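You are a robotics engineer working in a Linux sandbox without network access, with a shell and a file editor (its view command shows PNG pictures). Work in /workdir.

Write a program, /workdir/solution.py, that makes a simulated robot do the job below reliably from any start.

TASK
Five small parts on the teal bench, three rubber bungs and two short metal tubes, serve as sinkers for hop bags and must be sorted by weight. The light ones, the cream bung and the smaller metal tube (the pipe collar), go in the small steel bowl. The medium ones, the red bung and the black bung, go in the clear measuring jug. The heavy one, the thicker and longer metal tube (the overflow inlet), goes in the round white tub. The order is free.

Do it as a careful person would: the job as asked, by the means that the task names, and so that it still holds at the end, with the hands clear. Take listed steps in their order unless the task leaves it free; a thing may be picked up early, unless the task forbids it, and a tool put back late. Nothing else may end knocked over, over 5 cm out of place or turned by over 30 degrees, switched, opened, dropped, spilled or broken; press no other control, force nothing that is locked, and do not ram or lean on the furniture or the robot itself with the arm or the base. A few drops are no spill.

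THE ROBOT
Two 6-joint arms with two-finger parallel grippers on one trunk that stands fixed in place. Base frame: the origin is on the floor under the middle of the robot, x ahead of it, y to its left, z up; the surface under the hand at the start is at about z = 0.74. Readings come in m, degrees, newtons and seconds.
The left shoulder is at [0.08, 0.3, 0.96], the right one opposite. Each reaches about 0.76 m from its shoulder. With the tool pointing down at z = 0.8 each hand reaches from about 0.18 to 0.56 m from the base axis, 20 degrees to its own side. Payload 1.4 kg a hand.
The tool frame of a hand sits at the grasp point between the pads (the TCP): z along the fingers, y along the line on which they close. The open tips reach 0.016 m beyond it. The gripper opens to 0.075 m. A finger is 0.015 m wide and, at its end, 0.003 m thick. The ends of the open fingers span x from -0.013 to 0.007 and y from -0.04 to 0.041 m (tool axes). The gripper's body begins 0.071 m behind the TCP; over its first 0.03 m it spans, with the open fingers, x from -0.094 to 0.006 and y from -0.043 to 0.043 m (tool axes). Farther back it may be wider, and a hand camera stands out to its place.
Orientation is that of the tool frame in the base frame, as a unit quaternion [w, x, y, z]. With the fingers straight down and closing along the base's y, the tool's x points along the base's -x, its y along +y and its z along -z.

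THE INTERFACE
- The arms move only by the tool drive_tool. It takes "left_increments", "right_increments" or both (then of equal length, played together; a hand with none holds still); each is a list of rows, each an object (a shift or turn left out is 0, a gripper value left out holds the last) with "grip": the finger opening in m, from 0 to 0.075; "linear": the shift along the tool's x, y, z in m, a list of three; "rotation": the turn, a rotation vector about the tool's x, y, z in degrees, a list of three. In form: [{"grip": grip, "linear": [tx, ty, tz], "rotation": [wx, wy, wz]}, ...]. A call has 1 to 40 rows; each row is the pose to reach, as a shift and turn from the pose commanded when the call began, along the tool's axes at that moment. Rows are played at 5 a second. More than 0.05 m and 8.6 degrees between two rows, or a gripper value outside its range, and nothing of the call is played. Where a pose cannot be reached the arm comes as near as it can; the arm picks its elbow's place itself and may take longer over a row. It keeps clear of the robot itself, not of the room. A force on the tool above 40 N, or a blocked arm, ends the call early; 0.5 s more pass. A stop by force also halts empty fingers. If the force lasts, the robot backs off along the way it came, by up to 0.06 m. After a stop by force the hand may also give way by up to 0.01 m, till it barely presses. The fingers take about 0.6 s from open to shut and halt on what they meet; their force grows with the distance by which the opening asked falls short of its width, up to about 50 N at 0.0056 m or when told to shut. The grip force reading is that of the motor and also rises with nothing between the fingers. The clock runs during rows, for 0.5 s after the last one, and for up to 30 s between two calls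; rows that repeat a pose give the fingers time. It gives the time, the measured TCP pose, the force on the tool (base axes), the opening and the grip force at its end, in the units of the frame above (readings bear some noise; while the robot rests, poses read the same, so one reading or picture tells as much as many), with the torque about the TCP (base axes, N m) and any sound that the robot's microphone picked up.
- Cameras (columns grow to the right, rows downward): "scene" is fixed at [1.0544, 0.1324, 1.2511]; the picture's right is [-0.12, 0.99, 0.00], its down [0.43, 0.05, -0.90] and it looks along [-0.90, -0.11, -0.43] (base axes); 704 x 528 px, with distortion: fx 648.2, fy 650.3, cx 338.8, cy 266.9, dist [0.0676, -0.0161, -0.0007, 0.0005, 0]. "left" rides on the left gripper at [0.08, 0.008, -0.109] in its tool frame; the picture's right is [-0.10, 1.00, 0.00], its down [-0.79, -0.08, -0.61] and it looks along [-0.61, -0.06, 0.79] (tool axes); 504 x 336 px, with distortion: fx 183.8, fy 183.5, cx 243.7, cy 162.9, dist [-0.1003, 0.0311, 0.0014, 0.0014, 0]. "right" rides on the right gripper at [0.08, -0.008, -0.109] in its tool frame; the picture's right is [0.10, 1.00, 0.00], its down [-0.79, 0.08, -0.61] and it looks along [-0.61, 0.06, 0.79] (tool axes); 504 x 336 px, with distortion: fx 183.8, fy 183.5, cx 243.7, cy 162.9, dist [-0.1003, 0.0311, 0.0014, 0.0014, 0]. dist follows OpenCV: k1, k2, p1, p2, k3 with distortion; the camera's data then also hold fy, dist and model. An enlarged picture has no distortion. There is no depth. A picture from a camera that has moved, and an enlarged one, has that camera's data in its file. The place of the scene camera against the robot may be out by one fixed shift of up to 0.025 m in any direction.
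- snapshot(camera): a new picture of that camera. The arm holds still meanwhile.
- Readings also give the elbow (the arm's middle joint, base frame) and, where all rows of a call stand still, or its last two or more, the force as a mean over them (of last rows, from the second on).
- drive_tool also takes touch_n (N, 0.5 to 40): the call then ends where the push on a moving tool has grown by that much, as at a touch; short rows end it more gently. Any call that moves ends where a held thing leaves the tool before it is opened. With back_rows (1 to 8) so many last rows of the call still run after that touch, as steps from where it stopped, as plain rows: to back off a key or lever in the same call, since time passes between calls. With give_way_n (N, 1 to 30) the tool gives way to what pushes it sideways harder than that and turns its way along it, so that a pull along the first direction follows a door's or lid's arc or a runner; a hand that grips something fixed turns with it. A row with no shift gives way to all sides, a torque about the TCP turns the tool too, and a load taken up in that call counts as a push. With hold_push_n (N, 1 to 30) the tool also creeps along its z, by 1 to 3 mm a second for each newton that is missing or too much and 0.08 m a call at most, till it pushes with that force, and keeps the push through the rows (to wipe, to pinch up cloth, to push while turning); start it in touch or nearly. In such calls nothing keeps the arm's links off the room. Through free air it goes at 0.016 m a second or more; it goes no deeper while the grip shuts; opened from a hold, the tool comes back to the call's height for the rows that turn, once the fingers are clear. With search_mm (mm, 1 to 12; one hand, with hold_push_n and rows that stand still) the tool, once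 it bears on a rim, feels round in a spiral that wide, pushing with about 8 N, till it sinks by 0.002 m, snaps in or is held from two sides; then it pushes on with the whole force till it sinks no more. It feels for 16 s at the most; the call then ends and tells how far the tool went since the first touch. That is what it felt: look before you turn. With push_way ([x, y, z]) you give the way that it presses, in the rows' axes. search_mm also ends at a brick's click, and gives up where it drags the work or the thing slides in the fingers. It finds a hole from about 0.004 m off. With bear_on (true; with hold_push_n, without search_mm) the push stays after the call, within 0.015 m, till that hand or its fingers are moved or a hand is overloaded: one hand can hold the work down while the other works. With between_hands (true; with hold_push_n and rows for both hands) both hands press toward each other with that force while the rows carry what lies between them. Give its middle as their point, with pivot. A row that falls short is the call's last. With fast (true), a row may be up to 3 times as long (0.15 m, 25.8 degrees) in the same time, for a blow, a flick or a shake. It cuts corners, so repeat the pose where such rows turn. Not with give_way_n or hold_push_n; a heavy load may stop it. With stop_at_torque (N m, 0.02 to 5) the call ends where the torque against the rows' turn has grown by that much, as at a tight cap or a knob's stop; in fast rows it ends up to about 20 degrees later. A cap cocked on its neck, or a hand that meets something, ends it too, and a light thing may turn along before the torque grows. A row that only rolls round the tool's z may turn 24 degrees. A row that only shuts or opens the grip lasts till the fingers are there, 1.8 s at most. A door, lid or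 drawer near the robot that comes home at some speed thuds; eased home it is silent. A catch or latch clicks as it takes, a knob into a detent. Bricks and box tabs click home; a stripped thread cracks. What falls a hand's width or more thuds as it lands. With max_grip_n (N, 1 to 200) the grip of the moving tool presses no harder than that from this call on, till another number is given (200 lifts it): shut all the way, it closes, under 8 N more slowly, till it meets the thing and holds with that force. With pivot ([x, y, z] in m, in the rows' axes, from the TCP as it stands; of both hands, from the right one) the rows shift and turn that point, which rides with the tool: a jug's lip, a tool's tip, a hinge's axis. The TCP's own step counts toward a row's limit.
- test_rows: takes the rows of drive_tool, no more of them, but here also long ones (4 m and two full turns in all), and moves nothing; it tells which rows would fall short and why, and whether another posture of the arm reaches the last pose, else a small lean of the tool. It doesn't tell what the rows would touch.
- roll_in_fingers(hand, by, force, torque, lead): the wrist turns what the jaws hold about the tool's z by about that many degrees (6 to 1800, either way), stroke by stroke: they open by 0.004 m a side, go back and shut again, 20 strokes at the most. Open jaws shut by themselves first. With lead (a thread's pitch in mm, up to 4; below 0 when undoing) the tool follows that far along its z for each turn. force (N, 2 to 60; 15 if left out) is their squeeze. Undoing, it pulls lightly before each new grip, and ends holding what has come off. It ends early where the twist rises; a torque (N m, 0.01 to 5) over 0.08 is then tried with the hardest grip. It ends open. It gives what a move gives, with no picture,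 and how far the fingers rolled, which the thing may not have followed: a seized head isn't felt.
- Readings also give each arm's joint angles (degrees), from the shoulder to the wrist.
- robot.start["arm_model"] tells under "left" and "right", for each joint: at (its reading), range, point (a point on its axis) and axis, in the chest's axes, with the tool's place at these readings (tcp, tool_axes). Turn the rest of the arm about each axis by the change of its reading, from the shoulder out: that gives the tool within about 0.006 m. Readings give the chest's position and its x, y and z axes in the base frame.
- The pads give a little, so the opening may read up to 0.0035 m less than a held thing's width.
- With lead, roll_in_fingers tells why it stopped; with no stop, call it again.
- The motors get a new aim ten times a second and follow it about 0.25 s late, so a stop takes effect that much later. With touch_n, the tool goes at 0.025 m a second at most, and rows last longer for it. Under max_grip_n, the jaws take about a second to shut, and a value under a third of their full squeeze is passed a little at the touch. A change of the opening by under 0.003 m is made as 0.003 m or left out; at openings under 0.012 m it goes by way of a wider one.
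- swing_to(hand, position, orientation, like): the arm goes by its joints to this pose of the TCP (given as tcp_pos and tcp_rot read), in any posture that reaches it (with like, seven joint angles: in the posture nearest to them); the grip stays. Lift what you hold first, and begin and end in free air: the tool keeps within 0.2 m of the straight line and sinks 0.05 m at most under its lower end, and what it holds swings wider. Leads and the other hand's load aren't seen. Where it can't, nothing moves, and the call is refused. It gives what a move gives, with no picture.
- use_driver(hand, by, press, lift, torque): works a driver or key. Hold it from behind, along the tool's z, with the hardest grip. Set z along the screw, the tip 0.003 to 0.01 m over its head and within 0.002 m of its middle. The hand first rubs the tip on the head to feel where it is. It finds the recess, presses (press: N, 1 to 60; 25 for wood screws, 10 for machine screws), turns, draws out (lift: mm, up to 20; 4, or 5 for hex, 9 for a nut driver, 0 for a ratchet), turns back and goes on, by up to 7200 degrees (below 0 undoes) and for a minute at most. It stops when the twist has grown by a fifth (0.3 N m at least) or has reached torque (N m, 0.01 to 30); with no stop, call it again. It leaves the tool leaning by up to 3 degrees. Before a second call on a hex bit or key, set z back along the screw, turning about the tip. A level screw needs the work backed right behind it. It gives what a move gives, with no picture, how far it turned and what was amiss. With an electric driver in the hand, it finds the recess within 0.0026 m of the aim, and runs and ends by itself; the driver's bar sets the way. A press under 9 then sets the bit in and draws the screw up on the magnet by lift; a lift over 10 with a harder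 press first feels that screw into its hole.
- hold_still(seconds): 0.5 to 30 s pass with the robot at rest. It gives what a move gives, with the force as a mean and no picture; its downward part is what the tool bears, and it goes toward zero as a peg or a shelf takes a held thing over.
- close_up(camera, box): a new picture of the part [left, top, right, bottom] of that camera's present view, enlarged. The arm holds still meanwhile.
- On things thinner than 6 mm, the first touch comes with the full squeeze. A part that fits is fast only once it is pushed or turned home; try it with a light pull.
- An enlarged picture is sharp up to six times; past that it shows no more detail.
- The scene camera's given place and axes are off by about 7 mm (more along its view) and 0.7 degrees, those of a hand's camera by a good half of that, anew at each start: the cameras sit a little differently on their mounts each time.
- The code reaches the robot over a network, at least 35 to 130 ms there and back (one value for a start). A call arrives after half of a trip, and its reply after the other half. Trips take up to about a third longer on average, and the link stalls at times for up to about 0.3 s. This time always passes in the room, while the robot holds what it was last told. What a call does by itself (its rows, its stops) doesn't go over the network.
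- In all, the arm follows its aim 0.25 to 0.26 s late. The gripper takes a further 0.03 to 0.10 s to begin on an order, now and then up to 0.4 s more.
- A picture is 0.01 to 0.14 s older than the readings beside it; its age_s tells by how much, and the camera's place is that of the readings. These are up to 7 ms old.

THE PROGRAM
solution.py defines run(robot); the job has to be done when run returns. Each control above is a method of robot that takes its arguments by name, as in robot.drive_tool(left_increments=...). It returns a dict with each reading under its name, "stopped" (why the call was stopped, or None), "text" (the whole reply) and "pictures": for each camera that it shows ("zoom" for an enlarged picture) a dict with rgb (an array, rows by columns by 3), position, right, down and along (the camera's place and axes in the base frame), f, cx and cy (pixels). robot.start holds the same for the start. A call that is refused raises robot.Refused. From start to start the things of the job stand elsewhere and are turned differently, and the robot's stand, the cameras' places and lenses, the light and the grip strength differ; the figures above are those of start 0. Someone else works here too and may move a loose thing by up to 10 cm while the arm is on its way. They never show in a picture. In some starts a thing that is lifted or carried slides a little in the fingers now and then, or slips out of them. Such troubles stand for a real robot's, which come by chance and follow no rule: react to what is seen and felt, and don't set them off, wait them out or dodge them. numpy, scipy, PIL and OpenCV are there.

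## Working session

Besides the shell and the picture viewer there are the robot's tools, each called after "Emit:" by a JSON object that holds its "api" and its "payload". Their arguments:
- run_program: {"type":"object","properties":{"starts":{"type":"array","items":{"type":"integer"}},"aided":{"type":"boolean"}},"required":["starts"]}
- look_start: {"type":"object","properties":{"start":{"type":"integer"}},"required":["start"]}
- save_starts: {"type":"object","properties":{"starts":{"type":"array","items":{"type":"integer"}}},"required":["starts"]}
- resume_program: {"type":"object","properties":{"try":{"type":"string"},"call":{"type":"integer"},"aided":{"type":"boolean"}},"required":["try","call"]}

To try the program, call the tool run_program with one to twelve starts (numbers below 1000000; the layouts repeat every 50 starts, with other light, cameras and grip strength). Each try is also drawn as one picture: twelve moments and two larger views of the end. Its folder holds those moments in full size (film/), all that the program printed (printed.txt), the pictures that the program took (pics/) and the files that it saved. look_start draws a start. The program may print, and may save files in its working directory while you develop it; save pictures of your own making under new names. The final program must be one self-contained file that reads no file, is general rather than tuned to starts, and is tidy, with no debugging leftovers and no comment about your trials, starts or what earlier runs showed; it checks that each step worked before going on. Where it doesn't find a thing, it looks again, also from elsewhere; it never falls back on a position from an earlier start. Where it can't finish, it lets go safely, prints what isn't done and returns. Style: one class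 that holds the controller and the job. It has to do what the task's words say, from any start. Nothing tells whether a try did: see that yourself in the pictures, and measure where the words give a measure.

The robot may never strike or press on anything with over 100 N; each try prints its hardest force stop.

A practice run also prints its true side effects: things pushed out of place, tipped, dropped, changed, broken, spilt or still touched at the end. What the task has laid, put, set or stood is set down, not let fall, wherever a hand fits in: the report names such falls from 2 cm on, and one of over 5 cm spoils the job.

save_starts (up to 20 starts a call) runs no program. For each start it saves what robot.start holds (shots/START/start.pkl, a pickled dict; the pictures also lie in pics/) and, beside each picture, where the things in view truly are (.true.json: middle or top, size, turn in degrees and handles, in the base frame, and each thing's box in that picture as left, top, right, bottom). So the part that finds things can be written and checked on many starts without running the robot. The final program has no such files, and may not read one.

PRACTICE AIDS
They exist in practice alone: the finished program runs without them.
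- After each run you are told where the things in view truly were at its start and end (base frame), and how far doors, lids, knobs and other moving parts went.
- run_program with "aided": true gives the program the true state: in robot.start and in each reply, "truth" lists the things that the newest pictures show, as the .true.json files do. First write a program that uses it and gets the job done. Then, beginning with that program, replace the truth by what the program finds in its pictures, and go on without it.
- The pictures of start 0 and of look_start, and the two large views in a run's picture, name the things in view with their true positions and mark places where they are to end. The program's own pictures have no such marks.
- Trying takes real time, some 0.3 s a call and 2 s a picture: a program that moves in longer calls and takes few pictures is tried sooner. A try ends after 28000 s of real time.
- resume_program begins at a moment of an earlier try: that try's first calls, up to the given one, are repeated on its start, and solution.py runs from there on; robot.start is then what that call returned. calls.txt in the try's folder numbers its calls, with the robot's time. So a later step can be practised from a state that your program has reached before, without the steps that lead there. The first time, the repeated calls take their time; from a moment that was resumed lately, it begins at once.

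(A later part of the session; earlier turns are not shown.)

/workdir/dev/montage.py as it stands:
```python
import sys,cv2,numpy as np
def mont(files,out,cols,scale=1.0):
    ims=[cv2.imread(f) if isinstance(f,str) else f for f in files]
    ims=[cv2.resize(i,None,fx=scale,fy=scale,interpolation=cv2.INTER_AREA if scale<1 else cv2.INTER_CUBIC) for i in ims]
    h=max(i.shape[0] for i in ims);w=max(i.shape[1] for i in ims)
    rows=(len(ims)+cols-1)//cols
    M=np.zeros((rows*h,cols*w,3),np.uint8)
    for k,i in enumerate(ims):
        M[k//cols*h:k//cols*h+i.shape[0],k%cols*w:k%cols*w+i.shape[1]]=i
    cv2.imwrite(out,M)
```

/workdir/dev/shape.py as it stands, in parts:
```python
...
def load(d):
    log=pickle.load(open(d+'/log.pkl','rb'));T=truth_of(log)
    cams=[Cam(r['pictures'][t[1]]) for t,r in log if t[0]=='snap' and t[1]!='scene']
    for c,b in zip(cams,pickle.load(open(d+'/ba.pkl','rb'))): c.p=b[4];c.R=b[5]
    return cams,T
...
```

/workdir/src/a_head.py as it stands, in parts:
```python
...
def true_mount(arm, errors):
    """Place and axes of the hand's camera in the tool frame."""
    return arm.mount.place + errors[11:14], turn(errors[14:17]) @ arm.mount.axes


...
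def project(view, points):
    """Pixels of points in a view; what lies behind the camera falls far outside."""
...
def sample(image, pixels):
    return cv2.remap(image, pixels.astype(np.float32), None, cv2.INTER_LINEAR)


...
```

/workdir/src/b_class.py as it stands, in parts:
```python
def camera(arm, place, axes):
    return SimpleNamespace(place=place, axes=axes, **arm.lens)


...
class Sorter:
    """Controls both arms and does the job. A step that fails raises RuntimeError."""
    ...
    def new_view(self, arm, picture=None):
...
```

```bash
cd /workdir; sed -n 420,714p src/b_class.py
```

```text
                continue
            gaps = gap_to(thing, xy) - (0.1 if thing.state == "lost" and not thing.colours else 0)
            near = gaps < margin + (HANDLE_REACH - thing.size[1] if thing is self.jug else 0)
            radii = gaps[near] + thing.size[1]
            tops = np.full(len(radii), tallness(thing) + margin)
            if thing is self.jug:
                x, y = (xy[near] - thing.place[:2]).T
                bearings = np.rint(np.degrees(np.arctan2(y, x)) / 5).astype(int)
                aside = [radii * np.sin(np.radians(np.minimum(90, thing.handle[(bearings + i) % 72])))
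                         for i in (0, 36)]
                tops *= ((gaps[near] < margin) | (aside[0] < 0.012 + margin)
                         | ((aside[1] < 0.02 + margin) & (radii < SPOUT_REACH + margin)))
            if thing is hollow:
                inside = radii + margin < thing.hollow[0][-1]
                tops[inside] = np.interp(radii[inside] + margin, *thing.hollow) + FLOOR_GAP
            heights[near] = np.maximum(heights[near], BENCH + tops)
        return (heights - offsets[..., 2]).max(1)

    def clear_heights(self, poses, bulk):
        return self.lowest(poses, bulk, TRAVEL_MARGIN) + 0.015

    @staticmethod
    def within_reach(arm, pose):
        """The pose, leaned outward and drawn in as little as the arm needs to reach it."""
        bearing = polar(arm, pose)[1]
        changes = sorted(product(range(0, 45, 3), (0, 0.5, 1), (0, 0.03, 0.06, 0.1, 0.15)),
                         key=lambda change: np.dot(change, (1, 30, 500)))
        poses = np.array([pose + np.r_[-draw * directions(bearing), 0, swing * (bearing - pose[3]), lean]
                          for lean, swing, draw in changes])
        return poses[joints_for(arm, poses)[1].argmax()]

    def routes(self, arm, goal, cruise):
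        """Arcs round the arm's foot to the goal, each as low as is clear; the best first."""
        start, bulk = self.pose(arm), self.bulk(arm)
        along = np.linspace(0, 1, 25)[:, None]
        ends = [np.r_[polar(arm, pose), pose[3:]] for pose in (start, goal)]
        routes = []
        for bend, lean in product((0, -0.05, -0.1, -0.15, 0.05), (0, 15, 30)):
            arc = (1 - along) * ends[0] + along * ends[1] + np.sin(np.pi * along) * [bend, 0, 0, lean]
            path = np.c_[arm.foot[:2] + arc[:, :1] * directions(arc[:, 1]), 0 * along, arc[:, 2:]]
            way = np.r_[0, np.cumsum(np.linalg.norm(np.diff(path * [1, 1, 0, 0.001, 0.001], axis=0), axis=1))]
            heights = np.minimum(cruise, np.minimum(start[2] + 2 * way, goal[2] + 2 * (way[-1] - way)))
            heights = np.maximum(heights, self.clear_heights(path, bulk))
            heights[[0, -1]] = np.maximum(heights[[0, -1]], [start[2], goal[2]])
            heights = (heights - 1.5 * np.abs(way - way[:, None])).max(1)
            path[:, 2] = np.minimum(np.maximum.accumulate(heights),
                                    np.maximum.accumulate(heights[::-1])[::-1])
            cost = way[-1] + 2 * path[:, 2].max() + abs(bend) + 0.002 * lean
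            for vessel in self.vessels.values():
                if arm.load and vessel.name != arm.load.part.goal and vessel.place is not None:
                    cost += 8 * way[-1] * np.mean(gap_to(vessel, path[:, :2]) < 0.03)
            routes.append((cost, np.r_[np.linspace(start, path[0], 5)[1:-1], path,
                                       np.linspace(path[-1], goal, 5)[1:]]))
        return [path for _, path in sorted(routes, key=lambda route: route[0])]

    def choose(self, arm, poses, hovers, openings, costs, earlier, ask):
        """The cheapest pose that the arm can come down to from its hover height, or None.
        An earlier choice is kept unless another is clearly better."""
        if earlier:
            costs = costs + np.minimum(1.5, np.abs(poses - earlier.pose) @ [60, 60, 0, 0.1, 0.1])
        feasible = np.flatnonzero(np.isfinite(costs))
        if not len(feasible):
            return None
        poses, tops = poses[feasible], poses[feasible]
        tops[:, 2] = hovers[feasible]
        costs = costs[feasible] + np.maximum(strain(arm, poses), strain(arm, tops + [0, 0, 0.01, 0, 0]))
        for k in np.argsort(costs)[:min(25, np.isfinite(costs).sum())]:
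            if not ask or self.allowed(arm, np.linspace(tops[k], poses[k], 4)):
                return SimpleNamespace(pose=poses[k], hover=tops[k], opening=openings[feasible[k]],
                                       cost=costs[k])
        return None

    def plan_grasp(self, arm, part, pitch, earlier=None, ask=True):
        """A grasp with room all round, near this pitch and near the arm's own heading."""
        bearing = polar(arm, part.place)[1]
        aim = solid(part, part.place[None], part.posture)[0][0]
        if part.posture == "lying":
            headings = part.place[2] + np.arange(-720, 720, 90 if part.postures is BUNG else 180)
        else:
            headings = np.arange(-165, 180, 15)
            aim[2] += part.size[2] / 2 * (part.posture == "upright")
        headings = headings[(np.abs(headings - bearing) < 110) & (np.abs(headings) < 170)]
        pitches = np.array([-25, -15, -8, 0, 10, 20, 30, 38, 44, 50, 55])
        options = []
        for heading, gap in product(headings, (0.013, 0.007)):
            width = np.ptp(skin(part)[:, :2] @ directions(heading + 90))
            opening = min(WIDE_OPEN, width + 2 * gap)
            bulk = np.concatenate(hand_pieces(opening))
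            poses = np.array([(0, 0, 0, heading, lean) for lean in pitches], float)
            axes = tool_axes(poses)
            poses[:, :3] = aim - axes @ [-0.003, 0, -0.005]
            sunk = np.maximum(0, BENCH + FLOOR_GAP - poses[:, 2] - (axes[:, 2] @ bulk.T).min(1))
            poses[:, :3] += axes[:, :, 2] * (sunk / axes[:, 2, 2])[:, None]
            room = sum(self.lowest(poses, bulk, margin, ignore=part) < poses[:, 2] + 1e-4
                       for margin in (0.003, 0.006, 0.010, 0.016))
            costs = (np.array([np.inf, 5, 2, 0.7, 0])[room] + 2 * (gap < 0.01)
                     + np.abs(pitches - pitch) / 30 + 0.2 * np.maximum(0, pitches - 40)
                     + abs(heading - bearing) / 90)
            hovers = np.maximum(poses[:, 2] + 0.05, self.clear_heights(poses, bulk))
            options.append((poses, hovers, np.full(len(poses), opening), costs))
        return self.choose(arm, *map(np.concatenate, zip(*options)), earlier, ask)

    def plan_release(self, arm, vessel, earlier=None):
        """The pose from which the load has the least way to fall into the vessel."""
        load = arm.load
        opening = min(WIDE_OPEN, load.width + 0.009)
        bulk = self.bulk(arm, opening)
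        shallow = vessel.size[2] < 0.06
        first = shallow and sum(part.goal == vessel.name and part.state != "sorted"
                                for part in self.parts) > 1
        bearing = polar(arm, vessel.place)[1]
        grid = np.array(list(product(
            np.arange(-0.024, 0.025, 0.012 if shallow else 0.004),
            np.arange(-0.028, 0.029, 0.007) if shallow else [0],
            15 * round(bearing / 15) + np.arange(-45, 46, 15), np.arange(0, 56, 5))))
        poses = np.c_[np.zeros((len(grid), 3)), grid[:, 2:]]
        axes = tool_axes(poses)
        spots = grid[:, :1] * directions(grid[:, 2]) + grid[:, 1:2] * directions(grid[:, 2] + 90)
        middles = axes @ load.points.mean(0)
        poses[:, :2] = vessel.place[:2] + spots - middles[:, :2]
        poses[:, 2] = self.lowest(poses, bulk, vessel.margin, hollow=vessel)
        cargo = poses[:, None, :3] + load.points @ axes.transpose(0, 2, 1)
        within = gap_to(vessel, cargo[..., :2]).max(1) < -0.003 - vessel.margin
        costs = (100 * (poses[:, 2] + middles[:, 2]) + np.abs(grid[:, 2] - bearing) / 90
                 + np.abs(grid[:, 3] - load.pitch) / (20 if shallow else 100)
                 + 15 * np.linalg.norm(spots, axis=1)
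                 + 150 * first * np.abs(np.abs(grid[:, 1]) - 0.014))
        costs[~within] = np.inf
        return self.choose(arm, poses, self.clear_heights(poses, bulk), np.full(len(poses), opening),
                           costs, earlier, True)

    def plan_rest(self, arm, wish, earlier=None):
        """A pose that sets the load down on free bench near the wished point."""
        load = arm.load
        opening = min(WIDE_OPEN, load.width + 0.012)
        bulk = self.bulk(arm, opening)
        spots = wish + np.mgrid[-0.12:0.121:0.02, -0.12:0.121:0.02].reshape(2, -1).T
        poses = np.array([(*spot, 0, polar(arm, spot)[1], load.pitch) for spot in spots])
        poses[:, 2] = self.lowest(poses, bulk, 0.01)
        points = np.dstack([spots[:, None] + 0.04 * directions(np.arange(0, 360, 30)),
                            np.full((len(spots), 12), BENCH)])
        bare = np.any([labels_at(view, project(view, points)) == TEAL for view in self.views], 0)
        costs = (200 * poses[:, 2] + 20 * np.linalg.norm(spots - wish, axis=1)
                 + 3 * (self.lowest(poses, bulk, 0.03) > poses[:, 2] + 0.005) + 20 * (1 - bare.mean(1)))
        return self.choose(arm, poses, self.clear_heights(poses, bulk) + 0.02,
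                           np.full(len(poses), opening), costs, earlier, True)

    @staticmethod
    def reaching_pitch(arm, vessel):
        """The pitch at which the arm best reaches over the vessel, or None."""
        distance, bearing = polar(arm, vessel.place)
        spot = arm.foot[:2] + (distance - 0.005) * directions(bearing)
        poses = np.array([(*spot, BENCH + vessel.size[2] + 0.075, bearing, pitch)
                          for pitch in range(0, 56, 5)])
        costs = strain(arm, poses) + poses[:, 4] / 50
        return poses[costs.argmin(), 4] if np.isfinite(costs.min()) else None

    def choose_arm(self, part, vessel):
        """The arm for a part, its grasp and the pitch that suits the vessel."""
        options = []
        for arm in self.arms:
            need = self.reaching_pitch(arm, vessel)
            pitch = 15 if need is None or vessel is self.jug else max(need, 15)
            grasp = self.plan_grasp(arm, part, pitch, ask=False)
            if grasp:
                options.append((grasp.cost + (20 if need is None else need / 20), arm, grasp, pitch))
        if not options:
            raise RuntimeError(f"no hand can get at the {part.name}")
        return min(options, key=lambda option: option[0])[1:]

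    # ------------------------------------------------------------ the job

    def approach(self, arm, thing, planner):
        """Come down to the planner's pose, looking and planning anew at every stage."""
        plan, lowered = None, False
        for _ in range(8):
            self.look(arm)
            if thing and thing.state == "lost":
                self.sight(arm, thing)
            plan = planner(plan)
            if plan is None:
                raise RuntimeError(f"the {arm.name} hand finds no room")
            off = self.pose(arm) - plan.pose
            astray = (np.linalg.norm(off[:2]) > (0.006 if lowered else 0.015)
                      or np.abs(off[3:]).max() > 4)
            if lowered and not astray:
                return plan, off[2]
            self.rise(arm)
            if not arm.load and abs(self.opening(arm) - plan.opening) > 0.003:
                self.grip(arm, plan.opening)
            lowered = not astray and self.pose(arm)[2] < plan.hover[2] + 0.03
            if lowered:
                self.descend(arm, plan.pose)
            else:
                self.travel(arm, plan.hover)
        raise RuntimeError(f"the {arm.name} hand doesn't get to its place")

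    def pick(self, arm, part, grasp, pitch):
        self.make_room(arm)
        self.rise(arm)
        self.grip(arm, WIDE_OPEN)
        overhead = self.within_reach(arm, np.r_[grasp.hover[:2], max(OVERHEAD, grasp.hover[2]),
                                                grasp.hover[3:]])
        self.travel(arm, overhead, OVERHEAD)
        plan, above = self.approach(arm, part, lambda old: self.plan_grasp(arm, part, pitch, old))
        if above > 0.006:
            raise RuntimeError(f"something keeps the hand off the {part.name}")
        self.grip(arm, 0)
        (tcp,), (tool,) = true_tool(arm, self.joints(arm), arm.errors)
        points = (skin(part) - tcp) @ tool
        points[:, 1] -= points[:, 1].mean()
        width = np.ptp(points[:, 1])
        if not 0.6 * width < self.opening(arm) < width + 0.006:
            self.grip(arm, plan.opening)
            part.state, part.views = "lost", []
            raise RuntimeError(f"the fingers missed the {part.name}")
        arm.load = SimpleNamespace(part=part, points=points, width=width, pitch=plan.pose[4],
                                   heading=plan.pose[3])
        part.state = "held"
        self.rise(arm, 0.04)

    def unload(self, arm, state):
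        """Note that the load has left the hand, and where."""
        load, arm.load = arm.load, None
        (tcp,), (tool,) = true_tool(arm, self.joints(arm), arm.errors)
        part = load.part
        part.place = np.r_[(tcp + tool @ load.points.mean(0))[:2],
                           part.place[2] + self.pose(arm)[3] - load.heading]
        part.state, part.views = state, []
        return part

    def let_go(self, arm, opening, state):
        self.unload(arm, state)
        self.grip(arm, opening)
        self.rise(arm, 0.04)

    def put_in(self, arm, vessel):
        plan, above = self.approach(arm, vessel, lambda old: self.plan_release(arm, vessel, old))
        if above > 0.035:
            raise RuntimeError(f"something keeps the hand out of the {vessel.name}")
        self.grip(arm, 0)
        self.let_go(arm, plan.opening, "sorted")
        self.look(arm)

    def put_down(self, arm, wish):
        plan, _ = self.approach(arm, None, lambda old: self.plan_rest(arm, wish, old))
        self.let_go(arm, plan.opening, "lost")
        self.look(arm)

    def sort(self, part):
        """One try to get a part into its vessel, or else to where the other arm can take it."""
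        vessel = self.vessels[part.goal]
        self.look_for([part, *self.vessels.values()])
        for thing in (part, vessel):
            if thing.state == "lost":
                raise RuntimeError(f"the {thing.name} is nowhere to be seen")
        arm, grasp, pitch = self.choose_arm(part, vessel)
        self.pick(arm, part, grasp, pitch)
        if self.reaching_pitch(arm, vessel) is None:
            self.put_down(arm, np.array([0.32, 0.0]))
        else:
            self.put_in(arm, vessel)

    def recover(self):
        """Set down what a hand still holds, and take the hands up."""
        for arm in self.arms:
            if arm.load:
                self.rise(arm)
                self.put_down(arm, arm.load.part.place[:2])
            self.rise(arm)

    def attempt(self, step, *arguments):
        try:
            step(*arguments)
            return True
        except (RuntimeError, self.robot.Refused) as setback:
            print(f"Setback: {setback}.")
            return False

    def work(self):
        self.calibrate()
        for _ in range(3):
            for part in self.parts:
                for _ in range(3):
                    if part.state != "sorted" and not self.attempt(self.sort, part):
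                        self.attempt(self.recover)
        for arm in self.arms:
            self.attempt(self.park, arm)
        for part in self.parts:
            if part.state != "sorted":
                print(f"Not done: the {part.name} is not in the {part.goal}.")


def run(robot):
    Sorter(robot).work()
```

```bash
cd /workdir; cat src/harness.py; cat src/tips.py; cat src/ev_events.sh; cat src/show.py; cat src/rep.py; ls runs
```

```text
# ======================= DEV HARNESS =======================
import pickle as _pickle, time as _time, traceback as _tb
np.set_printoptions(suppress=True, precision=3, linewidth=200)
_NAMES = {'pipe collar': 'pipe collar', 'overflow inlet': 'overflow inlet', 'weighing bowl': 'steel bowl', 'measuring jug': 'measuring jug', 'grist tub': 'white tub'}
def _truth_update(T, r):
    for o in r.get('truth', []):
        n = _NAMES.get(o['name'])
        if o['name'] == 'rubber bung':
            n = {36: 'cream bung', 42: 'red bung', 48: 'black bung'}.get(round(max(o['size']) * 1000))
        if n: T[n] = o
class _Spy:
    def __init__(s, robot):
        s.robot = robot; s.start = robot.start; s.Refused = robot.Refused; s.log = [('start', {}, robot.start)]; s.T = {}; s.out = []; s.clock = 0; s.sorter = None
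        _truth_update(s.T, robot.start)
    def say(s, *a):
        s.out.append(f'[{len(s.log)-1:3d} t={s.clock:6.1f}] ' + ' '.join(str(x) for x in a))
    def __getattr__(s, name):
        def call(**kw):
            r = getattr(s.robot, name)(**kw); s.log.append((name, kw, r)); s.clock = r.get('clock', s.clock)
            old = dict(s.T); _truth_update(s.T, r)
            for n in old:
                d = np.array(s.T[n]['centre']) - old[n]['centre']
                held = [a for a in s.sorter.arms if a.load and a.load.part.name == n] if getattr(s, 'sorter', None) else []
                if held and held[0].name + '_tcp_pos' in r:
                    w, x, y, z = r[held[0].name + '_tcp_rot']; R = Rotation.from_quat([x, y, z, w]).as_matrix()
                    s.sorter.reading = r
                    (tcp,), (R,) = true_tool(held[0], s.sorter.joints(held[0]), held[0].errors)
                    e = (np.array(s.T[n]['centre']) - tcp) @ R - held[0].load.points.mean(0)
                    prev = getattr(held[0].load, '_e', None)
                    if prev is None or np.linalg.norm(e - prev) > 0.003:
                        held[0].load._e = e; s.say('      in hand', n, (1000 * e).round(), 'w', r[held[0].name + '_gripper_width'], s.T[n]['centre'], s.T[n].get('tilt'))
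                elif np.linalg.norm(d) > 0.002: s.say('      truth', n, old[n]['centre'], '->', s.T[n]['centre'], s.T[n].get('yaw'), s.T[n].get('tilt'))
            if name == 'test_rows' and 'fall short' in r['text']: s.say('   test_rows:', r['text'][:160].replace('\n', ' '))
            if r.get('stopped'): s.say('   STOPPED:', r['stopped'][:70])
            snd = [l for l in r.get('text', '').split('\n') if 'sound' in l.lower() or 'heard' in l.lower()]
            if snd: s.say('   SOUND:', snd)
            return r
        return call
def _trace(spy):
    def wrap(name, after):
        f = getattr(Sorter, name)
        def g(self, *a, **k):
            t = _time.process_time()
            try: r = f(self, *a, **k)
            except Exception as e:
                if name in ('sort', 'recover'): spy.say('!!', name, repr(e))
                raise
            m = after(self, r, *a, **k)
            if m is not None: spy.say(name, m, f'({_time.process_time()-t:.1f}s)')
            return r
        setattr(Sorter, name, g)
    def things(self):
        o = []
        for t in self.things:
            if t.state in ('found', 'lost'):
                e = ''
                if t.place is not None and t.name in spy.T and t.state == 'found':
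                    c = np.array(spy.T[t.name]['centre'][:2])
                    if t is self.jug: c = c + 0.0145 * directions(spy.T[t.name]['yaw'] + _JUGYAW)
                    e = '%+.0f,%+.0f' % tuple(1000 * (t.place[:2] - c))
                o.append(t.name.split()[0][:5] + ('?' if t.state == 'lost' else '*' if t.views[-1] is self._last else '.') + e)
        return ' '.join(o)
    def looked(self, view, arm):
        self._last = view
        p, a = true_camera(arm, view.joints[None], arm.errors)
        return f"{arm.name[0]} {self.pose(arm)} stray {1000*np.linalg.norm(view.place-p[0]):.1f}mm {np.degrees(np.linalg.norm(turn_between(view.axes,a[0]))):.2f} {'tied' if view is self.views[-1] else 'FREE'} | {things(self)}"
    def calibrated(self, r):
        self._last = None
        return ' '.join(f'{a.name} tips {len(a.tips)} dq {np.degrees(a.errors[:6]).round(1)} mount {(1000*a.errors[11:14]).round(1)}' for a in self.arms) + '\n   ' + things(self) + '\n   ' + ' '.join(f'{t.name}{t.place}' for t in self.things)
    wrap('look', looked); wrap('calibrate', calibrated)
    plan = lambda self, r, *a, **k: None if k.get('ask') is False else (f'{r.pose} hover {r.hover[2]:.3f} open {r.opening:.3f} cost {r.cost:.1f}' if r else 'NONE')
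    wrap('plan_grasp', plan); wrap('plan_release', plan); wrap('plan_rest', plan)
    wrap('choose_arm', lambda self, r, part, v: f'=== {part.name} {part.place} {part.posture} {r[0].name} pitch {r[2]}')
    wrap('descend', lambda self, r, arm, goal: f'off {((self.pose(arm)-goal)*[1000,1000,1000,1,1]).round(1)} F {self.reading[arm.name+"_force"]} elbow {self.reading[arm.name+"_joint angles"][3]}')
    wrap('grip', lambda self, r, arm, o: f"{o:.3f} -> {self.opening(arm)} {self.reading[arm.name+'_gripper_force']}N")
    wrap('search', lambda self, r, thing, views, within: f'{thing.name} views {len(views)} within {within} score {r[0]:.2f} {r[1]} {r[2]}')
    wrap('sort', lambda *a: None); wrap('recover', lambda *a: 'ok')
_JUGYAW = 180
def run(robot):
    spy = _Spy(robot); _trace(spy); t = _time.process_time()
    try:
        s = spy.sorter = Sorter(spy)
        getattr(s, _MODE)()
    except Exception:
        spy.say(_tb.format_exc()); print(_tb.format_exc()[-600:])
    spy.say('cpu', _time.process_time() - t)
    print('calls', len(spy.log), 'clock', spy.clock, 'cpu %.0f' % (_time.process_time() - t))
    _pickle.dump(spy.log, open('log.pkl', 'wb')); open('trace.txt', 'w').write('\n'.join(spy.out) + '\n')
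from rep import *
import glob
ims=[]
for d in sys.argv[1:]:
    log=pickle.load(open(f'{d}/log.pkl','rb'));s=sol.Sorter(NS(start=log[0][2]))
    for a in s.arms:
        pics=[log[0][2]['pictures'][a.name]]+[r['pictures'][a.name] for n,kw,r in log if n=='snapshot' and kw['camera']==a.name][:6]
        V=[s.new_view(a,p) for p in pics]
        tips=sol.find_tips(a,V);own=sol.camera(a,*sol.true_mount(a,a.errors))
        print(d[-10:],a.name,[ (px-sol.project(own,t)).round(1) for t,px in tips])
        teal=np.percentile([v.teal for v in V],75,axis=0)
        c=sol.project(own,np.array([0.004,0,0.0155])).astype(int)
        im=np.clip(128+teal*300,0,255).astype(np.uint8)[c[1]-20:c[1]+20,c[0]-70:c[0]+70]
        im=cv2.cvtColor(cv2.resize(im,None,fx=2.5,fy=2.5),cv2.COLOR_GRAY2BGR)
        for t,px in tips: cv2.circle(im,tuple(((px-c+[70.5,20.5])*2.5).astype(int)),2,(0,0,255),-1)
        cv2.putText(im,d[-7:],(130,90),0,0.4,(0,255,0));ims.append(im)
mont(ims,'/tmp/s.png',4)
#!/bin/bash
# brief events of runs
for d in "$@"; do echo "--- $d"; grep -E "!!|SOUND|STOPPED|FREE|test_rows|Traceback" $d/trace.txt | cut -c1-150 | head -${N:-12}; python /workdir/src/moves.py $d; done
import pickle,sys,numpy as np,cv2
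sys.path.insert(0,'/workdir/dev');sys.path.insert(0,'/workdir/src')
import sol
from rep import PAL
log=pickle.load(open(f'/workdir/runs/{sys.argv[1]}/log.pkl','rb'))
ims=[];lab='-l' in sys.argv
for a in sys.argv[2:]:
    if a=='-l': continue
    n,kw,r=log[int(a)];p=r['pictures'][kw['camera']]['rgb']
    im=np.ascontiguousarray((255*(p[...,::-1]/255.)**0.75).astype(np.uint8));cv2.putText(im,a,(5,20),0,0.7,(0,255,0),2)
    ims.append(im)
    if lab: ims.append(PAL[sol.classify(p)[1]])
c=2 if lab or len(ims)<=4 else 3
while len(ims)%c: ims.append(ims[0]*0)
cv2.imwrite('/tmp/s.png',np.vstack([np.hstack(ims[i:i+c]) for i in range(0,len(ims),c)]))
import pickle,sys,os,numpy as np,cv2,time
sys.path.insert(0,'/workdir/dev');sys.path.insert(0,'/workdir/src')
from montage import mont
import sol
from types import SimpleNamespace as NS
np.set_printoptions(suppress=True,precision=3,linewidth=200)
NAMES={'pipe collar':'pipe collar','overflow inlet':'overflow inlet','weighing bowl':'steel bowl','measuring jug':'measuring jug','grist tub':'white tub'}
def truth_update(T,r):
    for o in r.get('truth',[]):
        n=NAMES.get(o['name'])
        if o['name']=='rubber bung': n={36:'cream bung',42:'red bung',48:'black bung'}.get(round(max(o['size'])*1000))
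        if n:
            c=np.array(o['centre'])
            if n=='measuring jug': c[:2]-=0.012*sol.directions(o['yaw'])
            T[n]=np.r_[c,o['yaw']]
def replay(d,upto=None,seek=False):
    """Calibrate from the log; returns sorter, the later (index, arm, picture, reading, truth) and truth"""
    log=pickle.load(open(f'/workdir/runs/{d}/log.pkl','rb'));s=sol.Sorter(NS(start=log[0][2]));T={};truth_update(T,log[0][2])
    arm={a.name:a for a in s.arms};shots=[(0,a,log[0][2]['pictures'][a.name],log[0][2],dict(T)) for a in s.arms];last=log[0][2]
    for i,(n,kw,r) in enumerate(log[1:],1):
        truth_update(T,r)
        if 'left_tcp_pos' in r: last=r
        if n=='snapshot': shots.append((i,arm[kw['camera']],r['pictures'][kw['camera']],last,dict(T)))
    n=2+2*len(sol.LOOKOUTS);views=[]
    for i,a,p,r,_ in shots[:n]:
        s.reading=r;v=s.new_view(a,p);v.rgb=p['rgb'];v.i=i;views.append(v)
    for a in s.arms: a.tips=sol.find_tips(a,[v for v in views if v.arm is a])
    cache=f'/workdir/runs/{d}/cal.pkl'
    if os.path.exists(cache) and not os.environ.get('FRESH'):
        P,E=pickle.load(open(cache,'rb'))
        for v,(p,a) in zip(views,P): v.place,v.axes=p,a
        for a,e in zip(s.arms,E): a.errors=e
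        for v in views: sol.draw_pattern(v)
    else:
        for v in views: sol.draw_pattern(v)
        for reach in (30,12,4): s.matches=s.tie(views,sol.combinations(views,2),reach,20)
        pickle.dump(([(v.place,v.axes) for v in views],[a.errors for a in s.arms]),open(cache,'wb'))
    for v in views: sol.hide_hand(v)
    s.views=list(views);s.survey=views
    if seek:
        for t in s.things: t.views=list(views);s.seek(t);t.origin=None if t.place is None else t.place[:2].copy()
    return s,shots[n:],shots[n-1][4]
PAL=np.array([(0,0,0),(140,110,0),(0,0,220),(255,255,255),(110,110,110)],np.uint8)
def crop(v,thing,place,posture,S=4,half=30,labels=True):
    P=sol.outline(v,thing,place[None],posture,8);uv=sol.project(v,P[0][0])[P[2][0]>0]
    c=uv.mean(0);half=int(max(half,np.abs(uv-c).max()+8));half=min(half,160);S=120/half
    M=np.array([[S,0,-(c[0]-half)*S],[0,S,-(c[1]-half)*S]])
    ims=[cv2.warpAffine(np.ascontiguousarray((255*(v.rgb[...,::-1]/255.)**0.7).astype(np.uint8)),M,(240,240),flags=cv2.INTER_CUBIC)]
    if labels: ims.append(cv2.warpAffine(PAL[v.labels],M,(240,240),flags=cv2.INTER_NEAREST))
    for im in ims:
        for u in uv: cv2.circle(im,tuple(int(round(x)) for x in np.clip(M@np.r_[u,1],-999,999)),1,(0,255,255),-1)
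    e=sol.evidence(v,thing,place[None],posture).sum((1,2))
    cv2.putText(ims[0],'%d: %.2f %.2f %.2f'%(v.i,*e),(3,14),0,0.5,(0,255,0),1)
    return np.vstack(ims),e
def thing(s,n): return next(t for t in s.things if t.name.startswith(n))
003_start6
004_start0
005_start16
006_start16
006_start20
006_start7
007_start16
008_start0
008_start1
009_start2
009_start3
009_start4
009_start5
009_start8
009_start9
010_start0
011_start0
011_start1
011_start2
011_start3
011_start4
011_start5
012_start1
012_start17
012_start20
012_start24
012_start26
012_start4
012_start5
012_start7
```

```bash
cd /workdir/src; export OMP_NUM_THREADS=1 OPENBLAS_NUM_THREADS=1
cat > /tmp/t2.py <<'E'
import sys;sys.path.insert(0,'/workdir/src')
from rep import *
def tips(arm,views,q):
    teal = np.percentile([view.teal for view in views], q, axis=0).astype(np.float32)
    steps = np.arange(-14, 14, 0.25);out=[]
    for side in (-1, 1):
        tip = np.array([0.004, side * (views[0].opening / 2 + 0.0025), 0.0155])
        guess = sol.project(sol.camera(arm, *sol.true_mount(arm, arm.errors)), tip)
        finger = sol.sample(teal, guess + np.stack(np.meshgrid(steps, steps), -1)) < 0
        top = finger.any(1).argmax()
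        if 0 < top < len(steps) - 12 and 0 < finger[top + 12].sum() < 40:
            out.append('%5.1f %5.1f'%(steps[finger[top + 12]].mean(), steps[top]))
        else: out.append('    -     -')
    return ' '.join(out)
for d in sys.argv[1:]:
    log=pickle.load(open(f'{d}/log.pkl','rb'));s=sol.Sorter(NS(start=log[0][2]))
    for a in s.arms:
        pics=[log[0][2]['pictures'][a.name]]+[r['pictures'][a.name] for n,kw,r in log if n=='snapshot' and kw['camera']==a.name][:6]
        V=[s.new_view(a,p) for p in pics]
        print(d[-11:].ljust(11),a.name[0],' | '.join(tips(a,V,q) for q in (75,90,100)))
E
python /tmp/t2.py ../runs/012* ../runs/009_start8 ../runs/011_start0 ../runs/011_start2 ../runs/011_start3 ../runs/009_start9
```

```text
/012_start1 l  -3.0   0.5  -2.9   0.2 |  -3.2   1.0  -2.9   0.5 |  -3.2   1.0  -2.9   0.5
/012_start1 r  -3.0  -3.8   6.2  -3.0 |  -3.0  -3.2   6.1  -2.8 |  -3.0  -3.2   6.4  -2.8
012_start17 l   0.8  -1.0  -4.6  -1.2 |   0.8  -0.5  -4.6  -1.0 |   0.9  -0.2  -4.6  -0.8
012_start17 r  -5.6  -3.2  -5.4  -3.0 |  -5.8  -2.8  -5.2  -2.2 |  -5.8  -2.5  -5.1  -1.8
012_start20 l   2.4  -6.2   4.6  -6.5 |   2.4  -6.0   4.6  -6.2 |   2.5  -5.8   4.8  -6.0
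012_start20 r  -2.2 -10.8     -     - |  -2.1  -9.5   5.0  -8.5 |  -1.9  -9.0   5.1  -7.8
012_start24 l  -4.0   3.8  -2.0   4.0 |  -4.1   4.0  -2.1   4.2 |  -4.1   4.5  -2.2   4.5
012_start24 r  -1.2   0.2  -3.8  -0.8 |  -1.2   0.5  -3.9  -0.5 |  -1.2   0.5  -3.9  -0.5
012_start26 l   1.1  -0.8   7.4  -0.8 |   1.0  -0.2   7.6  -0.5 |   1.1   0.2   7.6  -0.5
012_start26 r  -3.6   4.5  -4.9   4.2 |  -3.8   5.8  -4.6   4.5 |  -3.6   6.2  -4.6   4.8
/012_start4 l   0.2   1.0   3.0   0.0 |   0.1   1.2   3.1   0.2 |   0.0   1.2   3.1   0.5
/012_start4 r  -6.4   1.5   7.0   2.8 |  -6.2   1.8   7.2   3.0 |  -6.1   2.0   7.4   3.0
/012_start5 l  -0.8   2.8   1.0   2.8 |  -1.0   3.0   1.1   3.0 |  -1.0   3.0   1.1   3.5
/012_start5 r  -1.0  -0.2   0.5  -0.2 |  -1.0   0.2   0.5  -0.2 |  -0.8   0.5   0.4   0.0
/012_start7 l   4.1   1.5   4.9   1.8 |   4.1   1.5   4.8   1.8 |   4.0   1.8   4.8   2.0
/012_start7 r   1.9   0.0     -     - |   1.8   0.5   3.5  -0.5 |   1.6   0.8   3.5  -0.2
/009_start8 l   3.9   2.5   2.8   2.0 |   3.8   3.0   2.9   2.2 |   3.8   3.2   2.8   2.2
/009_start8 r   2.9   4.0   4.9   1.2 |   2.8   4.2   2.2   3.8 |   2.8   4.2   2.1   4.2
/011_start0 l  -0.9   0.0  -2.2   0.5 |  -0.9   0.2  -2.2   1.2 |  -1.6   0.2  -2.1   1.5
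/011_start0 r  -2.9   0.0  10.6  -4.5 |  -3.0   0.2   8.5   0.5 |  -3.5   0.8   7.5   0.5
/011_start2 l  -1.1   6.5     -     - |  -1.1   6.5   4.4   5.8 |  -1.1   6.8   4.0   6.0
/011_start2 r  -4.1  -7.0  -5.4  -5.5 |  -5.4  -5.8  -5.2  -5.5 |  -4.6  -5.2  -5.1  -5.2
/011_start3 l   5.6   2.5   3.9   4.0 |   5.4   3.0   3.9   4.0 |   5.2   3.5   3.9   4.2
/011_start3 r   1.0   0.0   0.8  -0.8 |   1.1   0.2   0.2   0.0 |   1.1   0.8   0.0   0.2
/009_start9 l   0.1  -0.5   2.9  -0.8 |   0.1  -0.2   2.8  -0.8 |  -0.2   0.0   2.8  -0.8
/009_start9 r  -8.4   0.5  -5.8  -0.2 |  -8.4   1.0  -5.8   0.5 |  -8.5   1.5  -5.9   1.0
```

```bash
cd /workdir/runs; grep -h "calibrate" 012*/trace.txt 011*/trace.txt | sed 's/.*calibrate//' | cut -c1-220
```

```text
 left tips 2 dq [-0.9  0.7 -1.2  3.1 -3.   0.2] mount [ 1.2  2.  -2.1] right tips 2 dq [-0.5  0.2 -0.7  4.2 -0.7  0.9] mount [-6.9 -0.2  7. ]
 left tips 2 dq [-0.7  1.1 -0.7  2.7 -1.1 -1.4] mount [  6.1   1.3 -10.3] right tips 2 dq [-0.1  0.7 -0.3  3.3  0.2 -2.2] mount [ 1.6  4.1 -3. ]
 left tips 2 dq [-0.4  0.4 -0.6 -5.4 -0.   1.1] mount [-4.4 -3.5 -2.6] right tips 2 dq [-0.5  0.3 -0.4  2.  -0.8 -4.3] mount [-10.2   0.6   2.4]
 left tips 2 dq [-0.2  1.1 -0.9  1.2  0.1  2.4] mount [2.5 2.2 2.1] right tips 2 dq [ 0.   0.4 -0.5  3.9  1.6  1.2] mount [ 3.2  1.9 -6.2]
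 left tips 2 dq [ 0.2  0.6 -0.9  1.2  2.2 -0.7] mount [-3.4 -3.3  5.2] right tips 2 dq [ 0.1  0.7 -0.9  1.4  1.  -1.6] mount [ 4.5  3.  -1.6]
 left tips 2 dq [-0.1  0.8 -0.8  4.3  1.3  1.7] mount [-0.3 -1.6  1. ] right tips 2 dq [-0.5  0.7 -0.9  1.  -1.8 -1.6] mount [-7.5 -1.  13.6]
 left tips 2 dq [ 0.4  0.3 -0.4  3.4  1.6 -0.5] mount [2.6 0.9 1.2] right tips 2 dq [ 0.5  0.9 -0.9  4.   1.9 -2.2] mount [-0.2  0.3 -0.6]
 left tips 2 dq [-0.6  0.4 -0.8 -2.7 -0.8 -6.4] mount [ 1.5 -3.  -0.9] right tips 2 dq [-0.2  0.6  0.9 -1.4 -0.6 -4.3] mount [-2.3  1.  -4.4]
 left tips 2 dq [-0.5  0.9 -0.7  4.  -0.9  1.7] mount [ 2.8  0.7 -3.9] right tips 2 dq [-0.   0.1  0.1 -0.8 -0.2 -0.6] mount [-7.2 -1.3  9.6]
 left tips 2 dq [-0.9  0.7 -1.1  3.1 -3.1  0.3] mount [ 1.1  2.1 -1.9] right tips 2 dq [-0.5  0.2 -0.7  4.2 -0.7  0.8] mount [-7.2 -0.1  7.3]
 left tips 1 dq [-0.7  0.7 -0.8 -1.6 -2.7 -2.3] mount [ 1.  -0.3  6.6] right tips 2 dq [-0.4  1.1 -0.6  1.1 -0.7  0.7] mount [-2.5  3.4 -5.6]
 left tips 2 dq [-0.1  0.8 -0.9  0.6 -0.2 -2.1] mount [ 4.7 -3.2 -2.4] right tips 2 dq [ 0.6  1.  -0.7  2.9  2.3 -2.6] mount [ 1.6 -1.1 -2.4]
 left tips 2 dq [-0.1  0.9 -0.9  4.3  1.4  1.7] mount [-0.2 -1.5  0.8] right tips 2 dq [-0.4  0.8 -0.8  0.9 -1.7 -1.5] mount [-7.5 -1.  13.6]
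 left tips 2 dq [ 0.4  0.5 -0.5  3.4  1.6 -0.6] mount [2.6 0.7 1.4] right tips 2 dq [ 0.5  0.9 -0.8  4.   1.9 -2.2] mount [-0.4  0.3 -0.3]
```

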